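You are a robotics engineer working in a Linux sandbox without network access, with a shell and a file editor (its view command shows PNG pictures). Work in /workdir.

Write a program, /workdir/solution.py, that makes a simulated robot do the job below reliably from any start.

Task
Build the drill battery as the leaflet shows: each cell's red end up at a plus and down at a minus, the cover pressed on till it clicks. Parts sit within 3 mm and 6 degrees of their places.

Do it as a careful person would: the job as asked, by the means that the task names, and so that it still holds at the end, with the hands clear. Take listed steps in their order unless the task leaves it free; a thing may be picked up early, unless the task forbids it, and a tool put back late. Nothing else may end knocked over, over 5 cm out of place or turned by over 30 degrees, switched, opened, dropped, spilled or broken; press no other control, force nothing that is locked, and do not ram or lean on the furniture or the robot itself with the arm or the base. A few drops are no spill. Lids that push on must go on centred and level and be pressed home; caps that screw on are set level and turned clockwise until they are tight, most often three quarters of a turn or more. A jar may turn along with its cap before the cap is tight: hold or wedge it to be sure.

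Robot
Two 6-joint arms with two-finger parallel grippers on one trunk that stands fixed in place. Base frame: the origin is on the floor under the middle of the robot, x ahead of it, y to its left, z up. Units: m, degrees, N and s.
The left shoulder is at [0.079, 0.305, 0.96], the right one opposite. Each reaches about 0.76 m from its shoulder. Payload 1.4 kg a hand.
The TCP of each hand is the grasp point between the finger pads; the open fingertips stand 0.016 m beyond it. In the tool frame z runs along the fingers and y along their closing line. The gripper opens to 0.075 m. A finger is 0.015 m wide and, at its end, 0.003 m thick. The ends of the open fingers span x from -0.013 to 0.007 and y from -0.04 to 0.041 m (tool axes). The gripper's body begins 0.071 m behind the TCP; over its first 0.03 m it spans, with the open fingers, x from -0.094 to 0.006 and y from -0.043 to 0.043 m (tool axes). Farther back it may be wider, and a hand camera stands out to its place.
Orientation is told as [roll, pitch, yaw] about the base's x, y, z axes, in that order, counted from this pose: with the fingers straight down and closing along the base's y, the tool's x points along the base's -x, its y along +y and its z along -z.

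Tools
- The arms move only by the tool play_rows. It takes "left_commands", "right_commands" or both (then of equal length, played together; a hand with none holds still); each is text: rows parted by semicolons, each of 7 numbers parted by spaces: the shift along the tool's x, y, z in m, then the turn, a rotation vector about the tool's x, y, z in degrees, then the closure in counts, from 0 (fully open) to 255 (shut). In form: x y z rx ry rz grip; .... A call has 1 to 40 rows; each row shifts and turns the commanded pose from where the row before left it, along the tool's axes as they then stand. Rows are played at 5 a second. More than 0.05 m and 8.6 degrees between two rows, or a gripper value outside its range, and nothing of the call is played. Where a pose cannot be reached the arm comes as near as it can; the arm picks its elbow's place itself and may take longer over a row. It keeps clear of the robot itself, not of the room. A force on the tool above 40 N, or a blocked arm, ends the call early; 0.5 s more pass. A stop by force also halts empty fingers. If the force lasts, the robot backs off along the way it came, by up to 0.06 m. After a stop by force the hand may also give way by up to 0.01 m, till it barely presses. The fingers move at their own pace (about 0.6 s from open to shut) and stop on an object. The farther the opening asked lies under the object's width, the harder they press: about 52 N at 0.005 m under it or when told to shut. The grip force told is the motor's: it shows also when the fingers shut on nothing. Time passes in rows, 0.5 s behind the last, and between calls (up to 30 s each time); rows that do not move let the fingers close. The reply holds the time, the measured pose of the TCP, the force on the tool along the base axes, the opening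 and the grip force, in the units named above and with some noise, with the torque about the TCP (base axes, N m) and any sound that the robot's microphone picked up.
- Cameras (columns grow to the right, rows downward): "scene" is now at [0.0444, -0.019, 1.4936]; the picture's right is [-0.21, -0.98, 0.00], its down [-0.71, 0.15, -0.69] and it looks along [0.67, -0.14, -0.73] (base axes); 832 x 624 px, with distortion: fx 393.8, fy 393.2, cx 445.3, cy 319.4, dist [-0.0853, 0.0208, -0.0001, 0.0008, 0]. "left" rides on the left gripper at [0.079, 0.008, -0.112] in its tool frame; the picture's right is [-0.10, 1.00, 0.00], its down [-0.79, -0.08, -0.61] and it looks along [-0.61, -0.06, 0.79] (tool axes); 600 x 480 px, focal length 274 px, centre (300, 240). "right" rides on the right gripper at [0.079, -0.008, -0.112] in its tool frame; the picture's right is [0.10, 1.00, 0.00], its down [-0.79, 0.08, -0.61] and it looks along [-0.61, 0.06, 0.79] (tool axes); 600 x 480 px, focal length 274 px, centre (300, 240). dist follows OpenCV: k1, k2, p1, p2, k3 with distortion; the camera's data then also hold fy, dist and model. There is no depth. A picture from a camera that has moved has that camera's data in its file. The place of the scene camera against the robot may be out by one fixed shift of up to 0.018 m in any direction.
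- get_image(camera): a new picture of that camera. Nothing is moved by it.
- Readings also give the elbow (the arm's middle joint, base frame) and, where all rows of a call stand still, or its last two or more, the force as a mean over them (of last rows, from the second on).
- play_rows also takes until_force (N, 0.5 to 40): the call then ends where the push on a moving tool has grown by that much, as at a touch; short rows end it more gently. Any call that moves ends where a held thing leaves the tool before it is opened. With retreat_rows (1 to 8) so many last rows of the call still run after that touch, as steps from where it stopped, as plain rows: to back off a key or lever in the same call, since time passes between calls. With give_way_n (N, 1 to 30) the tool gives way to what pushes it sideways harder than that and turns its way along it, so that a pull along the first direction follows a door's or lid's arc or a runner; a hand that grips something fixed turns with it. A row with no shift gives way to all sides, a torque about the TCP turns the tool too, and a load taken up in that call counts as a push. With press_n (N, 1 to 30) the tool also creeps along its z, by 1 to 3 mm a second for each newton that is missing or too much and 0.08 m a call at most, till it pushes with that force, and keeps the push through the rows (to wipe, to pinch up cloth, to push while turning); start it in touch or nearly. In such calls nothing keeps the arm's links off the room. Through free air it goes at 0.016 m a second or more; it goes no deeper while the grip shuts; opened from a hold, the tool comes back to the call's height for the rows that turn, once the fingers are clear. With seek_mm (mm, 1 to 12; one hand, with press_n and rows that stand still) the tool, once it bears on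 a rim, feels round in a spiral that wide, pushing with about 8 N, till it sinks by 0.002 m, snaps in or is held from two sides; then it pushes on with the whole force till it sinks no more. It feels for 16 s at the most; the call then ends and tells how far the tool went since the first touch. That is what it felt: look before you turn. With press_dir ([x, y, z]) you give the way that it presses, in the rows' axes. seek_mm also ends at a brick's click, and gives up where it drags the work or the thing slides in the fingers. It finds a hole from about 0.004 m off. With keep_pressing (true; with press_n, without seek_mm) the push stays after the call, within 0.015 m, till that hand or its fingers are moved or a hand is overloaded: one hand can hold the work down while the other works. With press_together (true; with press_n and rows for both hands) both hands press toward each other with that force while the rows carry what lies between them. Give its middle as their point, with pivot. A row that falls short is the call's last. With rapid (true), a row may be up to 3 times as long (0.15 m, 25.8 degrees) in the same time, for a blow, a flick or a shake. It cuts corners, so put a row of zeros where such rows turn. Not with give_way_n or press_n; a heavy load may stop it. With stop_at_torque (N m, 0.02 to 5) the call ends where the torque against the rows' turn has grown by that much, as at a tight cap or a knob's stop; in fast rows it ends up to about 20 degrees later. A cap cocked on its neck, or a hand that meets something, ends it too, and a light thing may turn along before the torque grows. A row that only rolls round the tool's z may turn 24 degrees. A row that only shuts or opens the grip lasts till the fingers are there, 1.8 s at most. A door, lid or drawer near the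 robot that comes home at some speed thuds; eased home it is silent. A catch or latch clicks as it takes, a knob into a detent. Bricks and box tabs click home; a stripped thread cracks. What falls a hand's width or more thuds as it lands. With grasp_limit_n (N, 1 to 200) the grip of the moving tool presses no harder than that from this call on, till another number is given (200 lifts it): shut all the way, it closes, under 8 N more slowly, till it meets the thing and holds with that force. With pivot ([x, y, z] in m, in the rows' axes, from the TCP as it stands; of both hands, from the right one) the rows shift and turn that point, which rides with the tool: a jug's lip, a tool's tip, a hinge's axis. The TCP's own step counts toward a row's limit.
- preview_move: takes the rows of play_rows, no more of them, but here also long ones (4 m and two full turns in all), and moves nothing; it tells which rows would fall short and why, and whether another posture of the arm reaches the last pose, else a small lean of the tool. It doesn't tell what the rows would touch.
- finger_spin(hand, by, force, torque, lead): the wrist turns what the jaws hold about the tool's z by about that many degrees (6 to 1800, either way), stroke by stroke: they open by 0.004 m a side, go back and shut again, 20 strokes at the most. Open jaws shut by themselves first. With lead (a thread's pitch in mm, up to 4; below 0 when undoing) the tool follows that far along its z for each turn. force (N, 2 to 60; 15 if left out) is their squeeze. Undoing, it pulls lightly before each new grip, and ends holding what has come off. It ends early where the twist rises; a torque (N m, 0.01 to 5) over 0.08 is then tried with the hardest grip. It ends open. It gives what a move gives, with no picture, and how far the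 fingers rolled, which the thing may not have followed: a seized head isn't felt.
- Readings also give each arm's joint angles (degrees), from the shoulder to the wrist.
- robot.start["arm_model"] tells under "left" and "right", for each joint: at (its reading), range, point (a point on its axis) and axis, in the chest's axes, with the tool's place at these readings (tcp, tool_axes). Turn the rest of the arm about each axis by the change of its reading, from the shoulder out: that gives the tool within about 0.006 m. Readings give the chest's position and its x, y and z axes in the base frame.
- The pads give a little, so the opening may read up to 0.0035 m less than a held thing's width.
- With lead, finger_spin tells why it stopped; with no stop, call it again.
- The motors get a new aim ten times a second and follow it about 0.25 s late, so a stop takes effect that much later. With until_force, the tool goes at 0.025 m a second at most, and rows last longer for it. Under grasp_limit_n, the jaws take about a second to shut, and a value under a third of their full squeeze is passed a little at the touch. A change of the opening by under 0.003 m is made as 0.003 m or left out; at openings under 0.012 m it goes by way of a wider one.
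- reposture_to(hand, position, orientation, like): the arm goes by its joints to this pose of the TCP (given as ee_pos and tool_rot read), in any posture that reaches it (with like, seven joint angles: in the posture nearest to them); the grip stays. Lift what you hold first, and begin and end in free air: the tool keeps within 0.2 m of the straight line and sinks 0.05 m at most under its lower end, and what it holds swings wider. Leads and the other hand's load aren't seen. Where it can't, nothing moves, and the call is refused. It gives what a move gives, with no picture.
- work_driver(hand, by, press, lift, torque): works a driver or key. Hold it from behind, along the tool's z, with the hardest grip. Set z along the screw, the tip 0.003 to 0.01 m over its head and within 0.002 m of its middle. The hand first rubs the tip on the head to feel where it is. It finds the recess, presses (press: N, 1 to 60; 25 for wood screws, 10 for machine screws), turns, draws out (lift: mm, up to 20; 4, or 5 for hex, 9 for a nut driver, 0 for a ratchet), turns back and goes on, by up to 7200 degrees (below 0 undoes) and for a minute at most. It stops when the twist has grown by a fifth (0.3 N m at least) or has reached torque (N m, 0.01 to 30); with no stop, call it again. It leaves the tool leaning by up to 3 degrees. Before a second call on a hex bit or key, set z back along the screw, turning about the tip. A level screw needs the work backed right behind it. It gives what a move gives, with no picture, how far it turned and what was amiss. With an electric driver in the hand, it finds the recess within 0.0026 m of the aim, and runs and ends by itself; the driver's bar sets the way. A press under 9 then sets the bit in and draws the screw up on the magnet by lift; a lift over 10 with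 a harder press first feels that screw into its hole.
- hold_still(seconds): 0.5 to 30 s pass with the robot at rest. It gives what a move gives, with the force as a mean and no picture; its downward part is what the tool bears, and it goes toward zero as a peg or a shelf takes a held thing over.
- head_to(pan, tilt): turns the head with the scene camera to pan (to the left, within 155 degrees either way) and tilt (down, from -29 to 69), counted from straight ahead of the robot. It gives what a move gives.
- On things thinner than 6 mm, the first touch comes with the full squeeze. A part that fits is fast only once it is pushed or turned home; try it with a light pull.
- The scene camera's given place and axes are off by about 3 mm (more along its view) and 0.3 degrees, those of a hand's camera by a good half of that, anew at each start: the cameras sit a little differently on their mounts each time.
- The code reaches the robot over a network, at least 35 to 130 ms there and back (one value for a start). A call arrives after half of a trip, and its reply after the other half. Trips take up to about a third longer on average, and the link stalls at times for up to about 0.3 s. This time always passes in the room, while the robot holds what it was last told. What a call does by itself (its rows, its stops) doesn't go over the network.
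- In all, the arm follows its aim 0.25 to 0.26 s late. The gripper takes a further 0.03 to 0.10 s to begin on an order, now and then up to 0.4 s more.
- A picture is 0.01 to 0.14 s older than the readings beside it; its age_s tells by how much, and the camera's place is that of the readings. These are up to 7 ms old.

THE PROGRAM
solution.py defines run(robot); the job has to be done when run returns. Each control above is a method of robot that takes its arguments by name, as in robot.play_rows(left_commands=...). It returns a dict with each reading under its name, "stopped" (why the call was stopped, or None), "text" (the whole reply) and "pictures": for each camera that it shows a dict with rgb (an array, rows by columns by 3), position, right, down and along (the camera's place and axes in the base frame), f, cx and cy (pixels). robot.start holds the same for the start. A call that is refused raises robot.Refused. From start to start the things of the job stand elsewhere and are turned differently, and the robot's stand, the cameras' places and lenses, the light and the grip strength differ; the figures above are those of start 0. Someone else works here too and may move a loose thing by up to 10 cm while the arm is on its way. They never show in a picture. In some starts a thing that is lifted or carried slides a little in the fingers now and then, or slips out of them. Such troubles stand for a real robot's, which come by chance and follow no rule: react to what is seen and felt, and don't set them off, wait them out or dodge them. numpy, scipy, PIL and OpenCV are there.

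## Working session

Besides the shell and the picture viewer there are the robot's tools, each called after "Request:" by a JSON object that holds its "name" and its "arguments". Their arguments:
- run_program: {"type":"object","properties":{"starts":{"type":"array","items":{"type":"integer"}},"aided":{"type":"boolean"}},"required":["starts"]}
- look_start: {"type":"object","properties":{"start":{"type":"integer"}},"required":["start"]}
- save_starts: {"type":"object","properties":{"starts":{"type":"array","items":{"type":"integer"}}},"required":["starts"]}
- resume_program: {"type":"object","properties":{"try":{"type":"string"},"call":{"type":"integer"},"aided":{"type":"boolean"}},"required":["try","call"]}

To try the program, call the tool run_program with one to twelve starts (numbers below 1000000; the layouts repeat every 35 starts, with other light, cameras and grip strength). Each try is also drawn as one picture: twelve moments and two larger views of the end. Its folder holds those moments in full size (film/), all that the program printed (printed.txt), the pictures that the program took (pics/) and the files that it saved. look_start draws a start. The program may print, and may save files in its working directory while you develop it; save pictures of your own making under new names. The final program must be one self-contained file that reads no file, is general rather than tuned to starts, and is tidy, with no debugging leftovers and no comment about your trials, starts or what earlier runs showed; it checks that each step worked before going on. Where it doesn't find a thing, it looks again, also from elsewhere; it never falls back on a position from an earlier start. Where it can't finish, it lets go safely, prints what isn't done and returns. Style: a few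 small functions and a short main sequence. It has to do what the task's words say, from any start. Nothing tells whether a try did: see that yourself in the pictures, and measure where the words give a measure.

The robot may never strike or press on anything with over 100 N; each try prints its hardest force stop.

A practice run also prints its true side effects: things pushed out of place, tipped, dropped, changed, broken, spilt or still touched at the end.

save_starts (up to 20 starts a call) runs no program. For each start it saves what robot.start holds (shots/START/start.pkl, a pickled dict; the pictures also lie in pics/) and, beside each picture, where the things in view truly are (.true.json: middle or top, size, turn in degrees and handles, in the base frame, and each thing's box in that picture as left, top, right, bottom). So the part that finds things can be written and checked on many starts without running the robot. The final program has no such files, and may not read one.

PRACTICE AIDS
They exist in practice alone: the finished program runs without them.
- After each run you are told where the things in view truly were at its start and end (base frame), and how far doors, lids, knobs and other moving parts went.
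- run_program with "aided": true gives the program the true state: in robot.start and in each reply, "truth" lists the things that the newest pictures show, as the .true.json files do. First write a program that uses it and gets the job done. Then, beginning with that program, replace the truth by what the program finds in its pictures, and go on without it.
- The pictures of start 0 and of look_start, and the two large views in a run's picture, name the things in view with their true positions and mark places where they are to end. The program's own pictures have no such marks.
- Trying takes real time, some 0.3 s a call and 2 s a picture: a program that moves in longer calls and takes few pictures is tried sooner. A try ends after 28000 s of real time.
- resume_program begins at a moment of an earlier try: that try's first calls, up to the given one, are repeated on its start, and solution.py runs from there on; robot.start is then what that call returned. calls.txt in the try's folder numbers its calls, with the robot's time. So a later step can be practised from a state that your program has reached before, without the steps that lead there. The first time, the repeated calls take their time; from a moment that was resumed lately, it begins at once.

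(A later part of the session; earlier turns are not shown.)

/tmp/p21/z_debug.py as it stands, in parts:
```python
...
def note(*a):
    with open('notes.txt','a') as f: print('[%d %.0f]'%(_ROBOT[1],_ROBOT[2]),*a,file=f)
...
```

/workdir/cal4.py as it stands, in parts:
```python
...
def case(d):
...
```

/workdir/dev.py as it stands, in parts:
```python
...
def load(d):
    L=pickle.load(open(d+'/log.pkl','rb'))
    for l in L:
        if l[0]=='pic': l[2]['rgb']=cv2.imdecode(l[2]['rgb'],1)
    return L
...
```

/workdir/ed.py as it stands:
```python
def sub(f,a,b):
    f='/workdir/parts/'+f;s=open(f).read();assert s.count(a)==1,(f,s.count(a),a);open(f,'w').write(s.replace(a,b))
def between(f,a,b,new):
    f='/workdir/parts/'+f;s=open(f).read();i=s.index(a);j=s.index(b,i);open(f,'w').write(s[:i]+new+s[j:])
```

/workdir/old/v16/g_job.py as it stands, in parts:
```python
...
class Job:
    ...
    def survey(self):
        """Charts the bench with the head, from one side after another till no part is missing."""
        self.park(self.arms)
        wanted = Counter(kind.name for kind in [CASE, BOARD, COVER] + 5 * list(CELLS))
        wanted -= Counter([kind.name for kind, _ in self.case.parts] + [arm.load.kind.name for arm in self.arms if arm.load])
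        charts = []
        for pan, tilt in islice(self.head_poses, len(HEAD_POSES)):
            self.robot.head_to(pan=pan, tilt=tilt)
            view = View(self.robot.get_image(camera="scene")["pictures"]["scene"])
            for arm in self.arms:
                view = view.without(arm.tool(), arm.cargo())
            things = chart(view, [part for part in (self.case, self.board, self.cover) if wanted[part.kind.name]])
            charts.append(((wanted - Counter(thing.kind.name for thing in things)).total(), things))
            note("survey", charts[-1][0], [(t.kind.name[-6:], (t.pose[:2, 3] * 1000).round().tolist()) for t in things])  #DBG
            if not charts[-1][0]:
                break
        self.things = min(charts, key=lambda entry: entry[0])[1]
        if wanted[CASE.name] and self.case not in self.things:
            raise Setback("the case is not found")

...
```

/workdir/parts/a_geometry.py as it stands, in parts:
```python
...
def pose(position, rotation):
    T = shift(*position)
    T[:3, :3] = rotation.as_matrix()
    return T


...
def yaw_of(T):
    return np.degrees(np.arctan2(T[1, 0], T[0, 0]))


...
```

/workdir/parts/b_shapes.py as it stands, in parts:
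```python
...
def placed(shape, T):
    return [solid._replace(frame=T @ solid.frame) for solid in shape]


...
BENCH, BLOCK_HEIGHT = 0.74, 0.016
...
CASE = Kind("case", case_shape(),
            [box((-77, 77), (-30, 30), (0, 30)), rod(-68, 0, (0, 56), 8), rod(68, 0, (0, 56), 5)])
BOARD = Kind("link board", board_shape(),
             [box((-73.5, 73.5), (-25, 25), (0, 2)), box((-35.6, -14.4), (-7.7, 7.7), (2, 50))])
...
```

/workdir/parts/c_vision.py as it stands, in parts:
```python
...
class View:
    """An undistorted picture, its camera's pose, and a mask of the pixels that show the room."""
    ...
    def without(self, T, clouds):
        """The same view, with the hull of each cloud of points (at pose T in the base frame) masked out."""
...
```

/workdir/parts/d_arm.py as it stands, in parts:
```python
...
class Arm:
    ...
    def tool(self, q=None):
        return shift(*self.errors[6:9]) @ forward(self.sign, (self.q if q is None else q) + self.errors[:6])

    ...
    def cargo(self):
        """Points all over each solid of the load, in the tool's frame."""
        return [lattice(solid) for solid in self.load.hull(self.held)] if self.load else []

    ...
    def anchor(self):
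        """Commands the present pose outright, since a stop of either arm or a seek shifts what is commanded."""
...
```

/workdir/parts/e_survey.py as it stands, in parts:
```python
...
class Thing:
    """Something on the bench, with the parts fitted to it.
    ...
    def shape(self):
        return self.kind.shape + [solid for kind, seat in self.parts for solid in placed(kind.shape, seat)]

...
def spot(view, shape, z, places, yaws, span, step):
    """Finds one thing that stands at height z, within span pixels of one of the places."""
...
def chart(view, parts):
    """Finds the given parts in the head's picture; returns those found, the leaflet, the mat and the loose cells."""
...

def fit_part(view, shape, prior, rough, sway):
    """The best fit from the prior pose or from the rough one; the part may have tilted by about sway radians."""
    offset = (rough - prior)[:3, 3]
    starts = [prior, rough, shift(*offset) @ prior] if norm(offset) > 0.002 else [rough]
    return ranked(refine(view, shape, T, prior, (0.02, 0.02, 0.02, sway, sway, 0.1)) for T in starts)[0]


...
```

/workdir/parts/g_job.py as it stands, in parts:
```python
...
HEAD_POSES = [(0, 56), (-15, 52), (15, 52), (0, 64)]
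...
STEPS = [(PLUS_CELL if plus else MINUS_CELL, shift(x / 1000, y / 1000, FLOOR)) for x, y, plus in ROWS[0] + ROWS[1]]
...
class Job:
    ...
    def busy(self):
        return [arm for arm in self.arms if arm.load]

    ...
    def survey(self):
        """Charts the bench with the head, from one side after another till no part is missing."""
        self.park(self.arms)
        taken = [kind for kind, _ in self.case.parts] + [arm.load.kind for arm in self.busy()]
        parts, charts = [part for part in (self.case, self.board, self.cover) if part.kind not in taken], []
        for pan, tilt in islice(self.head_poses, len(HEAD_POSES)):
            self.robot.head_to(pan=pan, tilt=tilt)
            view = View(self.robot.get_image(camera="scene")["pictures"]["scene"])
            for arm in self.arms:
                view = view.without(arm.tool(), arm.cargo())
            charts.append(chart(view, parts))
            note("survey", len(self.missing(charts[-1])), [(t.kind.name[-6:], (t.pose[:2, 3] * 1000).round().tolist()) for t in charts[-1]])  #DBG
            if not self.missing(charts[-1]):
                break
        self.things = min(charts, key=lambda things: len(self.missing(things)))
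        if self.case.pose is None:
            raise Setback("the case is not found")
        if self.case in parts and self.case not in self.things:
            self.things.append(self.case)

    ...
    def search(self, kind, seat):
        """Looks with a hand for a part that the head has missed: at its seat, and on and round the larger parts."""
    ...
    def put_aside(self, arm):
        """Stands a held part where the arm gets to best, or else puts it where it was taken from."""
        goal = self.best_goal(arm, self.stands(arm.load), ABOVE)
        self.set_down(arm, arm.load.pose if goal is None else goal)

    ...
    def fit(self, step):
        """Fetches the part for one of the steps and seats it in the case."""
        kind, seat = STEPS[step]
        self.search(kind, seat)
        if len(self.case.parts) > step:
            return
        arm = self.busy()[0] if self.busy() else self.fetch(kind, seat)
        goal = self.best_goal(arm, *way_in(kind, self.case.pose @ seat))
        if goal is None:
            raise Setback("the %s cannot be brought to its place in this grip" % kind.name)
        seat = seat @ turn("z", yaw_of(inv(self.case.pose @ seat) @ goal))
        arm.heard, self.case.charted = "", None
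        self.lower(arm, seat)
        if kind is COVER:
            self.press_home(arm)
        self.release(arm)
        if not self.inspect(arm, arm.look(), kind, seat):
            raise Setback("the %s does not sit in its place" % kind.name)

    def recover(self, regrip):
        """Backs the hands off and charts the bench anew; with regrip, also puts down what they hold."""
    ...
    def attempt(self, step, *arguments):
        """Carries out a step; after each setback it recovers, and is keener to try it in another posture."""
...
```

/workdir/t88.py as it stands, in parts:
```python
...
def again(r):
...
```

View /workdir/v/a.png

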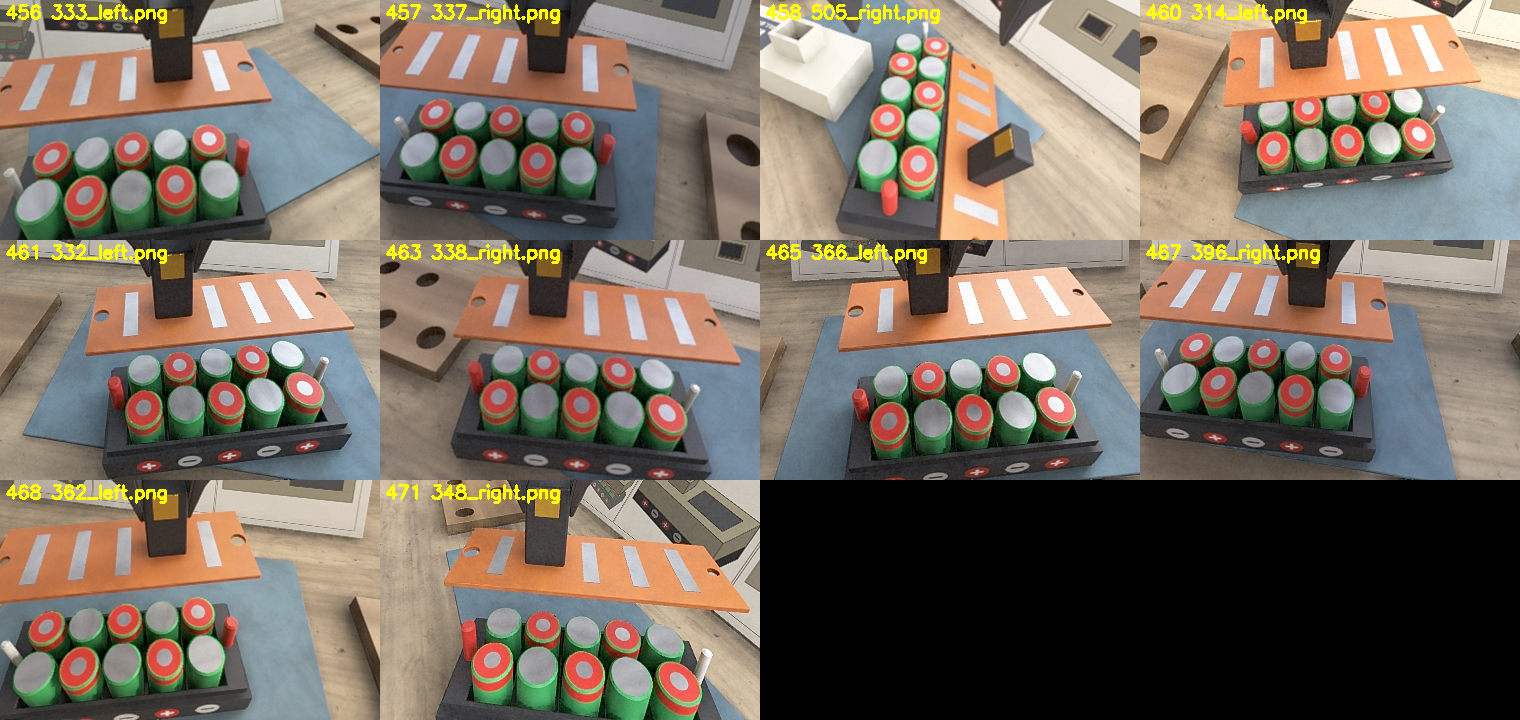

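View /workdir/v/b.png

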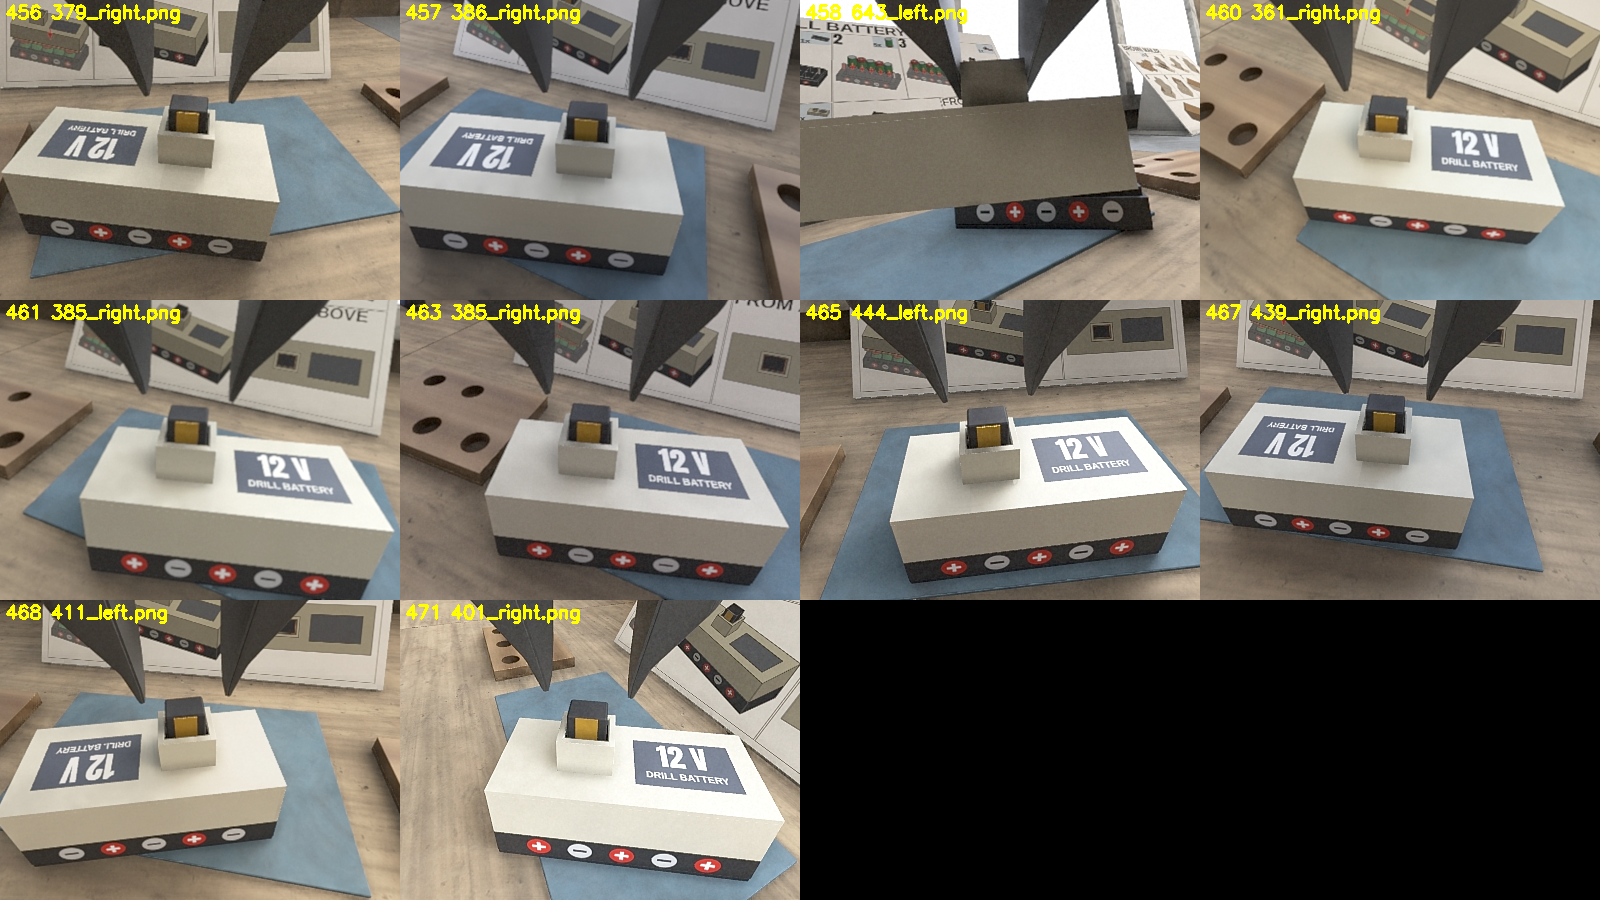

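```bash
cd /workdir && cat > t94.py <<'EOF'
from dev import *
def pic(f):
    j=json.load(open(f+'.json'));j['rgb']=cv2.imread(f+'.png')[:,:,::-1];return j
def test(f,xy):
    v=View(pic(f))
    best=spot(v,CASE.shape+[s for k,T in STEPS[:10] for s in placed(k.shape,T)],BENCH+0.003,[xy],range(0,360,15),30,2)
    for yaw in (yaw_of(best.pose),yaw_of(best.pose)+180):
        out=[]
        for n in (11,10):
            t=Thing(CASE);t.parts=list(STEPS[:n])
            out.append(spot(v,t.shape(),BENCH+0.003,[xy],[yaw],30,2).score)
        print(f,round(yaw),np.round(out,2))
for n in (407,409,411,413,510,640): test('runs/048_start458/pics/%d_scene'%n,(0.538,-0.125))
test('runs/048_start465/pics/411_scene',(0.518,0.087))
test('runs/043_start420/pics/349_scene',(0.507,-0.1))
EOF
python t94.py; python t93.py | tail -n +9; cat x_turn.py; cat parts/f_plan.py
```

```text
runs/048_start458/pics/407_scene 45 [0.49 0.77]
runs/048_start458/pics/407_scene 225 [0.45 0.59]
runs/048_start458/pics/409_scene 45 [0.48 0.77]
runs/048_start458/pics/409_scene 225 [0.45 0.58]
runs/048_start458/pics/411_scene 45 [0.47 0.77]
runs/048_start458/pics/411_scene 225 [0.44 0.59]
runs/048_start458/pics/413_scene 45 [0.48 0.77]
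runs/048_start458/pics/413_scene 225 [0.45 0.58]
runs/048_start458/pics/510_scene 45 [0.48 0.76]
runs/048_start458/pics/510_scene 225 [0.43 0.58]
runs/048_start458/pics/640_scene 45 [0.49 0.78]
runs/048_start458/pics/640_scene 225 [0.46 0.58]
runs/048_start465/pics/411_scene -90 [0.81 0.52]
runs/048_start465/pics/411_scene 90 [0.6  0.43]
runs/043_start420/pics/349_scene 84 [0.5  0.79]
runs/043_start420/pics/349_scene 264 [0.46 0.63]
runs/020_start18 540 [0.47 0.79]
runs/020_start18 542 [0.46 0.8 ]
runs/020_start18 544 [0.47 0.8 ]
runs/020_start18 565 [0.53 0.17]
runs/020_start18 571 [0.52 0.31]
runs/020_start18 573 [0.53 0.19]
runs/020_start18 575 [0.54 0.18]
runs/020_start18 596 [0.53 0.17]
runs/020_start18 598 [0.54 0.19]
runs/020_start18 600 [0.54 0.17]
runs/020_start18 606 [0.56 0.18]
runs/020_start18 608 [0.54 0.17]
runs/020_start18 610 [0.53 0.23]
runs/020_start18 612 [0.54 0.17]
runs/020_start18 633 [0.55 0.18]
runs/020_start18 639 [0.53 0.17]
runs/020_start18 664 [0.52 0.79]
runs/020_start18 666 [0.53 0.79]
runs/020_start18 668 [0.55 0.78]
runs/020_start18 678 [0.53 0.21]
runs/020_start18 680 [0.54 0.79]
runs/020_start18 682 [0.54 0.78]
runs/020_start18 684 [0.55 0.77]
runs/023_start1 499 [0.81 0.45]
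runs/023_start1 507 [0.81 0.47]
runs/023_start1 515 [0.81 0.46]
runs/023_start1 523 [0.81 0.46]
runs/023_start1 531 [0.8  0.46]
runs/023_start1 539 [0.81 0.46]
runs/023_start1 547 [0.81 0.46]
runs/023_start1 555 [0.81 0.46]
runs/023_start1 563 [0.81 0.46]
runs/023_start1 571 [0.81 0.46]
runs/025_start51 473 [0.85 0.4 ]
runs/026_start85 554 [0.8  0.41]
runs/027_start85 341 [0.85 0.41]
runs/027_start85 358 [0.84 0.43]
runs/027_start85 383 [0.86 0.42]
runs/027_start85 397 [0.84 0.44]
runs/027_start85 418 [0.84 0.43]
runs/029_start82 350 [0.81 0.47]
runs/030_start109 393 [0.76 0.38]
runs/033_start157 441 [0.85 0.5 ]
def run(robot):
    robot.start["pictures"]={s:robot.get_image(camera=s)["pictures"][s] for s in ("left","right")}
    job=Job(robot)
    for arm in job.arms: arm.anchor()
    job.case.parts=list(STEPS[:10])
    job.attempt(job.survey);job.attempt(job.get_bearings)
    job.attempt(job.fit,10)
    def spin():
        usual,GRIPS[COVER.name]=GRIPS[COVER.name],[]
        try:
            c=job.cover;S=job.stands(c);S=S[[abs(yaw_of(inv(c.pose)@s))>140 for s in S]]
            plans=plan_transfers(job.arms,COVER,c.pose,S,ABOVE,job.solids(c));plan=plans[costs(plans).argmin()]
        finally: GRIPS[COVER.name]=usual
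        if job.approach(c,plan): job.take(c,plan);job.set_down(plan.arm,plan.goal)
    job.attempt(spin);job.attempt(spin)
    job.attempt(job.fit,11);job.attempt(job.park,job.arms)
# ---------------------------------------------------------------- planning grips and ways

Grip = namedtuple("Grip", "grasps costs width opening")
Plan = namedtuple("Plan", "cost arm grip grasp start goal")
NO_PLAN = Plan(np.inf, None, None, None, None, None)

TILTS = np.r_[-45:55:5, 55:66:2.5]
SPINS = np.arange(0, 360, 15)
LIFT = 0.06
ABOVE = (0, LIFT)
TIPS = shift(z=-0.008)
POSTS = ((-68, 0.008), (68, 0.005))
HIDING = ((5 - TILTS).clip(0) / 12) ** 2  # at such tilts a wide part hides the case from the hand's camera


def grip_at(x, z, heading, width, opening, surcharge=0):
    """Tool poses in a part's frame, from above at every tilt, with the fingers' ends on a point of the part."""
    grasps = shift(x / 1000, 0, z / 1000) @ turn("z", heading) @ turn("y", -TILTS) @ DOWN @ TIPS
    return Grip(grasps, ((TILTS - 10) / 35) ** 2 + surcharge, width, opening)


GRIPS = {
    CASE.name: [grip_at(0, 19, heading, 0.060, 0.075) for heading in (0, 180)]
    + [grip_at(x, 45, heading, width, 0.032, 0.7) for x, width in POSTS for heading in SPINS[::2]],
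    BOARD.name: [grip_at(-25, 36, heading, 0.021, 0.044, HIDING) for heading in (90, 270)],
    COVER.name: [grip_at(-25, 52, heading, 0.032, 0.054, HIDING) for heading in (90, 270)],
}
SIDEWAYS = np.where(np.abs(TILTS - 15) <= 30, 1, np.inf)  # at other tilts the hand would foul the part's far end
TURNING_GRIPS = {
    BOARD.name: [grip_at(-25, 36, heading, 0.016, 0.04, SIDEWAYS) for heading in (0, 180)],
    COVER.name: [grip_at(-25, 52, heading, 0.026, 0.05, SIDEWAYS) for heading in (0, 180)],
}


def cell_grip(grasps, cost, width, opening):
    """A grip on a cell; it costs more where the hand's camera would see the cell end on."""
    end_on = norm(carry(grasps, [LENS])[:, 0, :2], axis=1) < 0.02
    return Grip(grasps, cost + 5 * end_on, width, opening)


STANDING_CELL_GRIPS = [cell_grip(*grip_at(0, 38, 0, 0.022, 0.046))]
FALLEN_CELL_GRIPS = STANDING_CELL_GRIPS + [
    cell_grip(CENTRE @ turn("y", np.arange(0, 360, 10)) @ TIPS, 1, 0.022, 0.046),
    cell_grip(CENTRE @ turn("x", np.array([90, -90])) @ TIPS, 1, CELL_LENGTH, 0.064)]
CRAMPED_CELL_GRIPS = [
    cell_grip(shift(0, aside, z) @ turn("y", np.arange(0, 360, 15)) @ shift(z=-0.011), cost, 0.022, 0.031)
    for aside, cost in ((0, 6), (-0.006, 8), (0.006, 8)) for z in np.linspace(0.006, 0.037, 5)
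] + [cell_grip(CENTRE @ turn("x", np.array([90, -90])) @ shift(aside, 0, -0.014), 6, CELL_LENGTH, 0.056)
     for aside in (-0.007, 0.007)]


def hand_balls(width):
    """Centres (tool frame) and radii of balls that stand for the hand."""
    fingers_ = [a + share * (b - a) for f in fingers(width) for a, b in f[[(0, 4), (1, 5), (2, 9), (3, 10)], :]
                for share in (0, 0.12, 0.3, 0.6, 1)]
    body = list(product((-0.094, -0.042, 0.01), (-0.046 - width / 2, -0.03, 0.03, 0.046 + width / 2), [-0.071]))
    bulk = [LENS, (0.04, 0, -0.125), (-0.044, 0, -0.13), (-0.044, 0, -0.19)]
    return np.vstack([fingers_, body, bulk]), np.r_[np.zeros(len(fingers_) + len(body)), 0.018, 0.02, 0.05, 0.05]


def clearance(tools, width, solids, load=()):
    """The least gap between the hand (with the load's points) and the solids or the bench, for each tool pose.

    Low down, where a cell block may stand, the gap to the bench counts for less; fingertips may just brush it.
    The gap to a large solid, whose ends are less certain, counts half.
    """
    centres, radii = hand_balls(width)
    points = carry(tools, np.vstack([centres, *load]))
    radii = np.pad(radii, (0, points.shape[-2] - len(radii)))
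    gaps = points[..., 2] - radii - BENCH
    gaps = np.maximum(gaps - BLOCK_HEIGHT, 0.25 * gaps + 0.0015 * (radii == 0))
    for solid in solids:
        near, weight = distance(tools[..., :3, 3], solid) < 0.2, 0.5 if solid.half.max() > 0.2 else 1
        gaps[near] = np.minimum(gaps[near], weight * (distance(points[near], solid) - radii))
    return gaps.min(-1)


def strain(arm, tools, slack):
    """How near tool poses bring the joints to their limits; infinite beyond them."""
    q = arm.joints(tools)
    room = np.minimum(q - LOWEST, HIGHEST - q) + slack
    twisted = 0.4 * ((q[..., 4] - 90) / 90) ** 2 + 0.2 * (q[..., 5] / 110) ** 2
    stretched = ((55 - q[..., 2]).clip(0) / 22) ** 2
    shunned = sum(arm.wariness * np.exp(-(norm(q - posture, axis=-1) / 25) ** 2) for posture in arm.shunned)
    return np.where(room.min(-1) > 0, np.exp(-room / 8).sum(-1) + twisted + stretched + shunned, np.inf)


def backed(tools, away, up):
    """Tool poses raised by up, and moved level by away in the sense in which the hand's camera looks.

    They rise at right angles to the fingers' closing line.
    """
    ahead, closing = unit(tools[..., :3, :3] @ -LENS * [1, 1, 0]), tools[..., :3, 1]
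    step = away * ahead + up * unit([0, 0, 1] - closing[..., 2:] * closing)
    return shift(*np.moveaxis(step, -1, 0)) @ tools


def stance_cost(arm, tools, lookout, width, solids, slack=0):
    """The cost of coming down to each tool pose from the lookout; slack forgives so many degrees and millimetres."""
    cost = np.maximum(strain(arm, tools, slack), strain(arm, backed(tools, *lookout), slack))
    cost += (tools[..., 2, 1] / 0.45) ** 2
    able = np.isfinite(cost)
    if solids and able.any():
        gap = np.min([clearance(backed(tools[able], *at), width, solids) for at in ((0, 0), (0, 0.02), lookout)], 0)
        gap += slack / 1000
        cost[able] += np.where(gap > 0.001, 3 * np.exp(-gap / 0.005), np.inf)
    return cost


def spun(kind, poses):
    """The poses, and for a cell also each of them turned about its own axis."""
    return (np.reshape(poses, (-1, 1, 4, 4)) @ turn("z", SPINS if kind in CELLS else np.zeros(1))).reshape(-1, 4, 4)


def grips_for(kind, start, goal):
    """The grips that suit a move. Turning grips only serve to stand a part on the bench again."""
    if kind in CELLS:
        return (STANDING_CELL_GRIPS if upright(start) and upright(goal) else FALLEN_CELL_GRIPS) + CRAMPED_CELL_GRIPS
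    return GRIPS[kind.name] + TURNING_GRIPS.get(kind.name, []) * int(goal[2, 3] < BENCH + 0.008)


def plan_transfers(arms, kind, start, goals, lookout, solids):
    """For each goal, the cheapest arm and grip that take a part there from start."""
    starts, ends, plans = spun(kind, start), spun(kind, goals), [NO_PLAN] * len(goals)
    for grip, arm in product(grips_for(kind, start, goals[0]), arms):
        if kind.name not in TURNING_GRIPS and grip.costs.min() > costs(plans).min():
            continue
        taking = stance_cost(arm, starts[:, None] @ grip.grasps, ABOVE, grip.opening, solids) + grip.costs
        able = np.isfinite(taking.min(0))
        if not able.any():
            continue
        taking, grasps = taking[:, able], grip.grasps[able]
        total = stance_cost(arm, ends[:, None] @ grasps, lookout, grip.width + 0.01, solids) + taking.min(0)
        for n, table in enumerate(np.split(total, len(goals))):
            spin, k = np.unravel_index(table.argmin(), table.shape)
            if table[spin, k] < plans[n].cost:
                first, last = starts[taking[:, k].argmin()], ends[n * len(starts) + spin]
                plans[n] = Plan(table[spin, k], arm, grip, grasps[k], first, last)
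    return plans


def costs(plans):
    return np.array([plan.cost for plan in plans])


def seating_costs(arms, kind, goals, lookout, solids):
    """For each goal, the cost of bringing a larger part there in the grip that suits best."""
    return np.min([stance_cost(arm, goals[:, None] @ grip.grasps, lookout, grip.width + 0.01, solids) + grip.costs
                   for arm, grip in product(arms, GRIPS[kind.name])], (0, 2))


def plan_relay(arms, thing, goal, lookout, stands, solids):
    """The first leg of a part's best way to the goal.

    That way is straight, or stands the part on one of the stands first; a fallen cell may be laid there before that.
    """
    def legs(start, goals, lookout=ABOVE):
        return plan_transfers(arms, thing.kind, start, goals, lookout, solids)

    plans = legs(thing.pose, [goal], lookout) if upright(thing.pose) else [NO_PLAN]
    if plans[0].cost < 3.3 or not len(stands):
        return plans[0]
    onward = costs([legs(stand, [goal], lookout)[0] for stand in stands])
    plans += legs(thing.pose, stands)
    rest = np.r_[0.5 * plans[0].cost, onward]
    if thing.kind in CELLS and not upright(thing.pose):
        stand = stands[onward.argmin()]
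        beds = np.vstack(stands[::len(stands) // 5 + 1, None] @ turn("z", SPINS[::2]) @ LYING)
        plans += legs(thing.pose, beds)
        rest = np.r_[rest, onward.min() + 0.5 * costs(legs(stand, beds))]
    return plans[np.argmin(0.5 * costs(plans) + rest)]
```

```bash
cd /workdir && cat > p31.py <<'EOF'
from ed import *
sub('parts/e_survey.py','''def fit_part(view, shape, prior, rough, sway):''','''def came_off(view, case):
    """Whether the head's picture shows the case without the part that was last fitted to it."""
    bare = copy(case)
    bare.parts = case.parts[:-1]
    scores = [spot(view, thing.shape(), BENCH + 0.003, [case.pose[:2, 3]], [yaw_of(case.pose)], 30, 2).score
              for thing in (bare, case)]
    note("came off?", np.round(scores, 2))  #DBG
    return scores[0] > max(scores[1] + 0.1, 0.6)


def fit_part(view, shape, prior, rough, sway):''')
sub('parts/g_job.py','''        taken = [kind for kind, _ in self.case.parts] + [arm.load.kind for arm in self.busy()]
        parts, charts = [part for part in (self.case, self.board, self.cover) if part.kind not in taken], []
        for pan, tilt in islice(self.head_poses, len(HEAD_POSES)):
            self.robot.head_to(pan=pan, tilt=tilt)
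            view = View(self.robot.get_image(camera="scene")["pictures"]["scene"])
            for arm in self.arms:
                view = view.without(arm.tool(), arm.cargo())
            charts.append(chart(view, parts))
''','''        charts = []
        for pan, tilt in islice(self.head_poses, len(HEAD_POSES)):
            self.robot.head_to(pan=pan, tilt=tilt)
            view = View(self.robot.get_image(camera="scene")["pictures"]["scene"])
            for arm in self.arms:
                view = view.without(arm.tool(), arm.cargo())
            if self.case.parts and self.case.parts[-1][0] is BOARD and came_off(view, self.case):
                self.case.parts.pop()
            taken = [kind for kind, _ in self.case.parts] + [arm.load.kind for arm in self.busy()]
            parts = [part for part in (self.case, self.board, self.cover) if part.kind not in taken]
            charts.append(chart(view, parts))
''')
sub('parts/g_job.py','''        """Fetches the part for one of the steps and seats it in the case."""
        kind, seat = STEPS[step]
        self.search(kind, seat)
''','''        """Fetches the part for one of the steps and seats it in the case, after any part that has come off again."""
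        kind, seat = STEPS[step]
        if len(self.case.parts) < step:
            self.fit(step - 1)
        for arm in self.busy():
            if arm.load.kind is not kind:
                self.put_aside(arm)
        self.search(kind, seat)
''')
EOF
python p31.py && cat > x_off.py <<'EOF'
def run(robot):
    robot.start["pictures"]={s:robot.get_image(camera=s)["pictures"][s] for s in ("left","right")}
    job=Job(robot)
    for arm in job.arms: arm.anchor()
    job.case.parts=list(STEPS[:10])
    job.attempt(job.survey);job.attempt(job.get_bearings)
    job.attempt(job.fetch,*STEPS[11])
    job.case.parts=list(STEPS[:11]);job.things.remove(job.board)
    job.recover(False)
    job.attempt(job.fit,11);job.attempt(job.park,job.arms)
EOF
cat build.py; cat parts/z_debug.py | head -50; python build.py; grep -n "" runs/048_start465/calls.txt | sed -n 340,375p | cut -c1-150
```

```text
import glob,sys,re
final='final' in sys.argv
extra=[a for a in sys.argv[1:] if a.endswith('.py')]
files=sorted(glob.glob('/workdir/parts/[a-y]_*.py'))+extra+([] if final else ['/workdir/parts/z_debug.py'])
text='\n\n'.join(open(f).read() for f in files)
if final: text=''.join(l for l in text.splitlines(True) if '#DBG' not in l)
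open('/workdir/solution.py','w').write(text);compile(text,'solution.py','exec');print(len(text.splitlines()),'lines')
import pickle as _pickle
_LOG=[];_TXT=[]
np.set_printoptions(precision=2,suppress=True,linewidth=200)
def mm(T):
    t=twist(T);return np.r_[t[:3]*1000,np.degrees(t[3:])].round(1)
_ROBOT=[None,0,0.]
def note(*a):
    with open('notes.txt','a') as f: print('[%d %.0f]'%(_ROBOT[1],_ROBOT[2]),*a,file=f)
def trace(kind,arm,*a):
    r=arm.reply
    if kind=='play':
        _LOG.append((kind,arm.side,arm.q.copy(),a[0].copy(),r[arm.side+'_contact_force'],r[arm.side+'_wrist_torque'],r.get(arm.side+'_mean force'),_ROBOT[1]))
        extra=[l for l in r['text'].split('\n') if not l.startswith(("clock","left_","right_","chest","head ","left joints","right joints"))]
        if extra or r['stopped']: note('TEXT',r['stopped'],extra)
    else: _LOG.append((kind,arm.side,arm.bias.copy(),*a,_ROBOT[1]))
def _plain(x):
    if isinstance(x,Kind): return x.name
    if isinstance(x,Thing): return dict(kind=x.kind.name,pose=x.pose,parts=_plain(x.parts))
    if isinstance(x,Arm): return dict(side=x.side,q=x.q.copy(),aim=x.aim.copy(),errors=x.errors.copy(),mount=x.mount,width=x.width,bias=x.bias.copy())
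    if isinstance(x,(tuple,list)): return [_plain(y) for y in x]
    return x.copy() if isinstance(x,np.ndarray) else x
def keep(*a): _LOG.append((*_plain(a),_ROBOT[1]))
class _Spy:
    def __init__(s,r): s.r=r;s.start=r.start;s.Refused=r.Refused;s.truth=r.start.get('truth')
    def __getattr__(s,n):
        def call(**k):
            _ROBOT[1]+=1
            r=getattr(s.r,n)(**k);_ROBOT[2]=r.get('clock',_ROBOT[2])
            if n=='get_image':
                s.truth=r.get('truth');p=dict(r['pictures'][k['camera']])
                _LOG.append(('pic',k['camera'],p,s.truth,_ROBOT[1]))
            return r
        return call
_run=run
def run(robot):
    _ROBOT[0]=_Spy(robot)
    try: _run(_ROBOT[0])
    finally:
        for k,l in enumerate(_LOG):
            if l[0]=='pic': l[2]['rgb']=cv2.imencode('.png',np.ascontiguousarray(l[2]['rgb']))[1]
        _pickle.dump(_LOG,open('log.pkl','wb'))
1580 lines
340:340 549.8 s get_image
341:341 554.8 s play_rows
342:342 554.9 s get_image
343:343 556.4 s play_rows
344:344 556.5 s get_image
345:345 558.2 s play_rows
346:346 559.7 s play_rows
347:347 561.7 s play_rows
348:348 561.8 s get_image
349:349 564.7 s play_rows
350:350 564.8 s get_image
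351:351 567.7 s play_rows
352:352 567.8 s get_image
353:353 571.2 s play_rows
354:354 571.3 s get_image
355:355 573.7 s play_rows
356:356 574.7 s play_rows
357:357 575.7 s play_rows
358:358 575.8 s get_image
359:359 578.4 s play_rows
360:360 579.8 s play_rows
361:361 596.6 s play_rows
362:362 597.5 s reposture_to
363:363 598.3 s reposture_to
364:364 599.3 s play_rows
365:365 605.1 s play_rows
366:366 606.4 s head_to
367:367 606.5 s get_image
368:368 612.5 s reposture_to
369:369 618.1 s play_rows
370:370 618.2 s get_image
371:371 621.3 s play_rows
372:372 621.4 s get_image
373:373 623.9 s play_rows
374:374 624.1 s get_image
375:375 626.8 s play_rowsTraceback (most recent call last):
  File "/workdir/p31.py", line 2, in <module>
    sub('parts/e_survey.py','''def fit_part(view, shape, prior, rough, sway):''','''def came_off(view, case):
    ~~~^^^^^^^^^^^^^^^^^^^^^^^^^^^^^^^^^^^^^^^^^^^^^^^^^^^^^^^^^^^^^^^^^^^^^^^^^^^^^^^^^^^^^^^^^^^^^^^^^^^^^^
        """Whether the head's picture shows the case without the part that was last fitted to it."""
        ^^^^^^^^^^^^^^^^^^^^^^^^^^^^^^^^^^^^^^^^^^^^^^^^^^^^^^^^^^^^^^^^^^^^^^^^^^^^^^^^^^^^^^^^^^^^
    ...<7 lines>...
    
    
    def fit_part(view, shape, prior, rough, sway):''')
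    ^^^^^^^^^^^^^^^^^^^^^^^^^^^^^^^^^^^^^^^^^^^^^^^^^^
  File "/workdir/ed.py", line 2, in sub
    f='/workdir/parts/'+f;s=open(f).read();assert s.count(a)==1,(f,s.count(a),a);open(f,'w').write(s.replace(a,b))
                            ~~~~^^^
FileNotFoundError: [Errno 2] No such file or directory: '/workdir/parts/parts/e_survey.py'
```

```bash
cd /workdir && sed -i "s#'parts/#'#" p31.py && python p31.py && cat > x_off.py <<'EOF'
def run(robot):
    robot.start["pictures"]={s:robot.get_image(camera=s)["pictures"][s] for s in ("left","right")}
    job=Job(robot)
    for arm in job.arms: arm.anchor()
    job.case.parts=list(STEPS[:10])
    job.attempt(job.survey);job.attempt(job.get_bearings)
    job.attempt(job.fetch,*STEPS[11])
    job.case.parts=list(STEPS[:11]);job.things.remove(job.board)
    job.recover(False)
    job.attempt(job.fit,11);job.attempt(job.park,job.arms)
EOF
python build.py; diff -r parts old/v30
```

```text
1598 lines
diff -r parts/e_survey.py old/v30/e_survey.py
99,108d98
< def came_off(view, case):
<     """Whether the head's picture shows the case without the part that was last fitted to it."""
<     bare = copy(case)
<     bare.parts = case.parts[:-1]
<     scores = [spot(view, thing.shape(), BENCH + 0.003, [case.pose[:2, 3]], [yaw_of(case.pose)], 30, 2).score
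<               for thing in (bare, case)]
<     note("came off?", np.round(scores, 2))  #DBG
<     return scores[0] > max(scores[1] + 0.1, 0.6)
< 
< 
diff -r parts/g_job.py old/v30/g_job.py
13d12
< CLEAR = BENCH + 0.115  # the height at which a hand or its load passes over all the parts
93c92,93
<         charts = []
---
>         taken = [kind for kind, _ in self.case.parts] + [arm.load.kind for arm in self.busy()]
>         parts, charts = [part for part in (self.case, self.board, self.cover) if part.kind not in taken], []
99,102d98
<             if self.case.parts and self.case.parts[-1][0] is BOARD and came_off(view, self.case):
<                 self.case.parts.pop()
<             taken = [kind for kind, _ in self.case.parts] + [arm.load.kind for arm in self.busy()]
<             parts = [part for part in (self.case, self.board, self.cover) if part.kind not in taken]
462c458
<         """Fetches the part for one of the steps and seats it in the case, after any part that has come off again."""
---
>         """Fetches the part for one of the steps and seats it in the case."""
464,468d459
<         if len(self.case.parts) < step:
<             self.fit(step - 1)
<         for arm in self.busy():
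<             if arm.load.kind is not kind:
<                 self.put_aside(arm)
494,495c485
<                 lowest = carry(arm.tool(), np.vstack(fingers(arm.width) + arm.cargo()))[:, 2].min()
<                 arm.rise(max(0, CLEAR - lowest), 0.008)
---
>                 arm.rise(max(0, BENCH + 0.13 - arm.tool()[2, 3]))
Only in old/v30: solution_final.py
```

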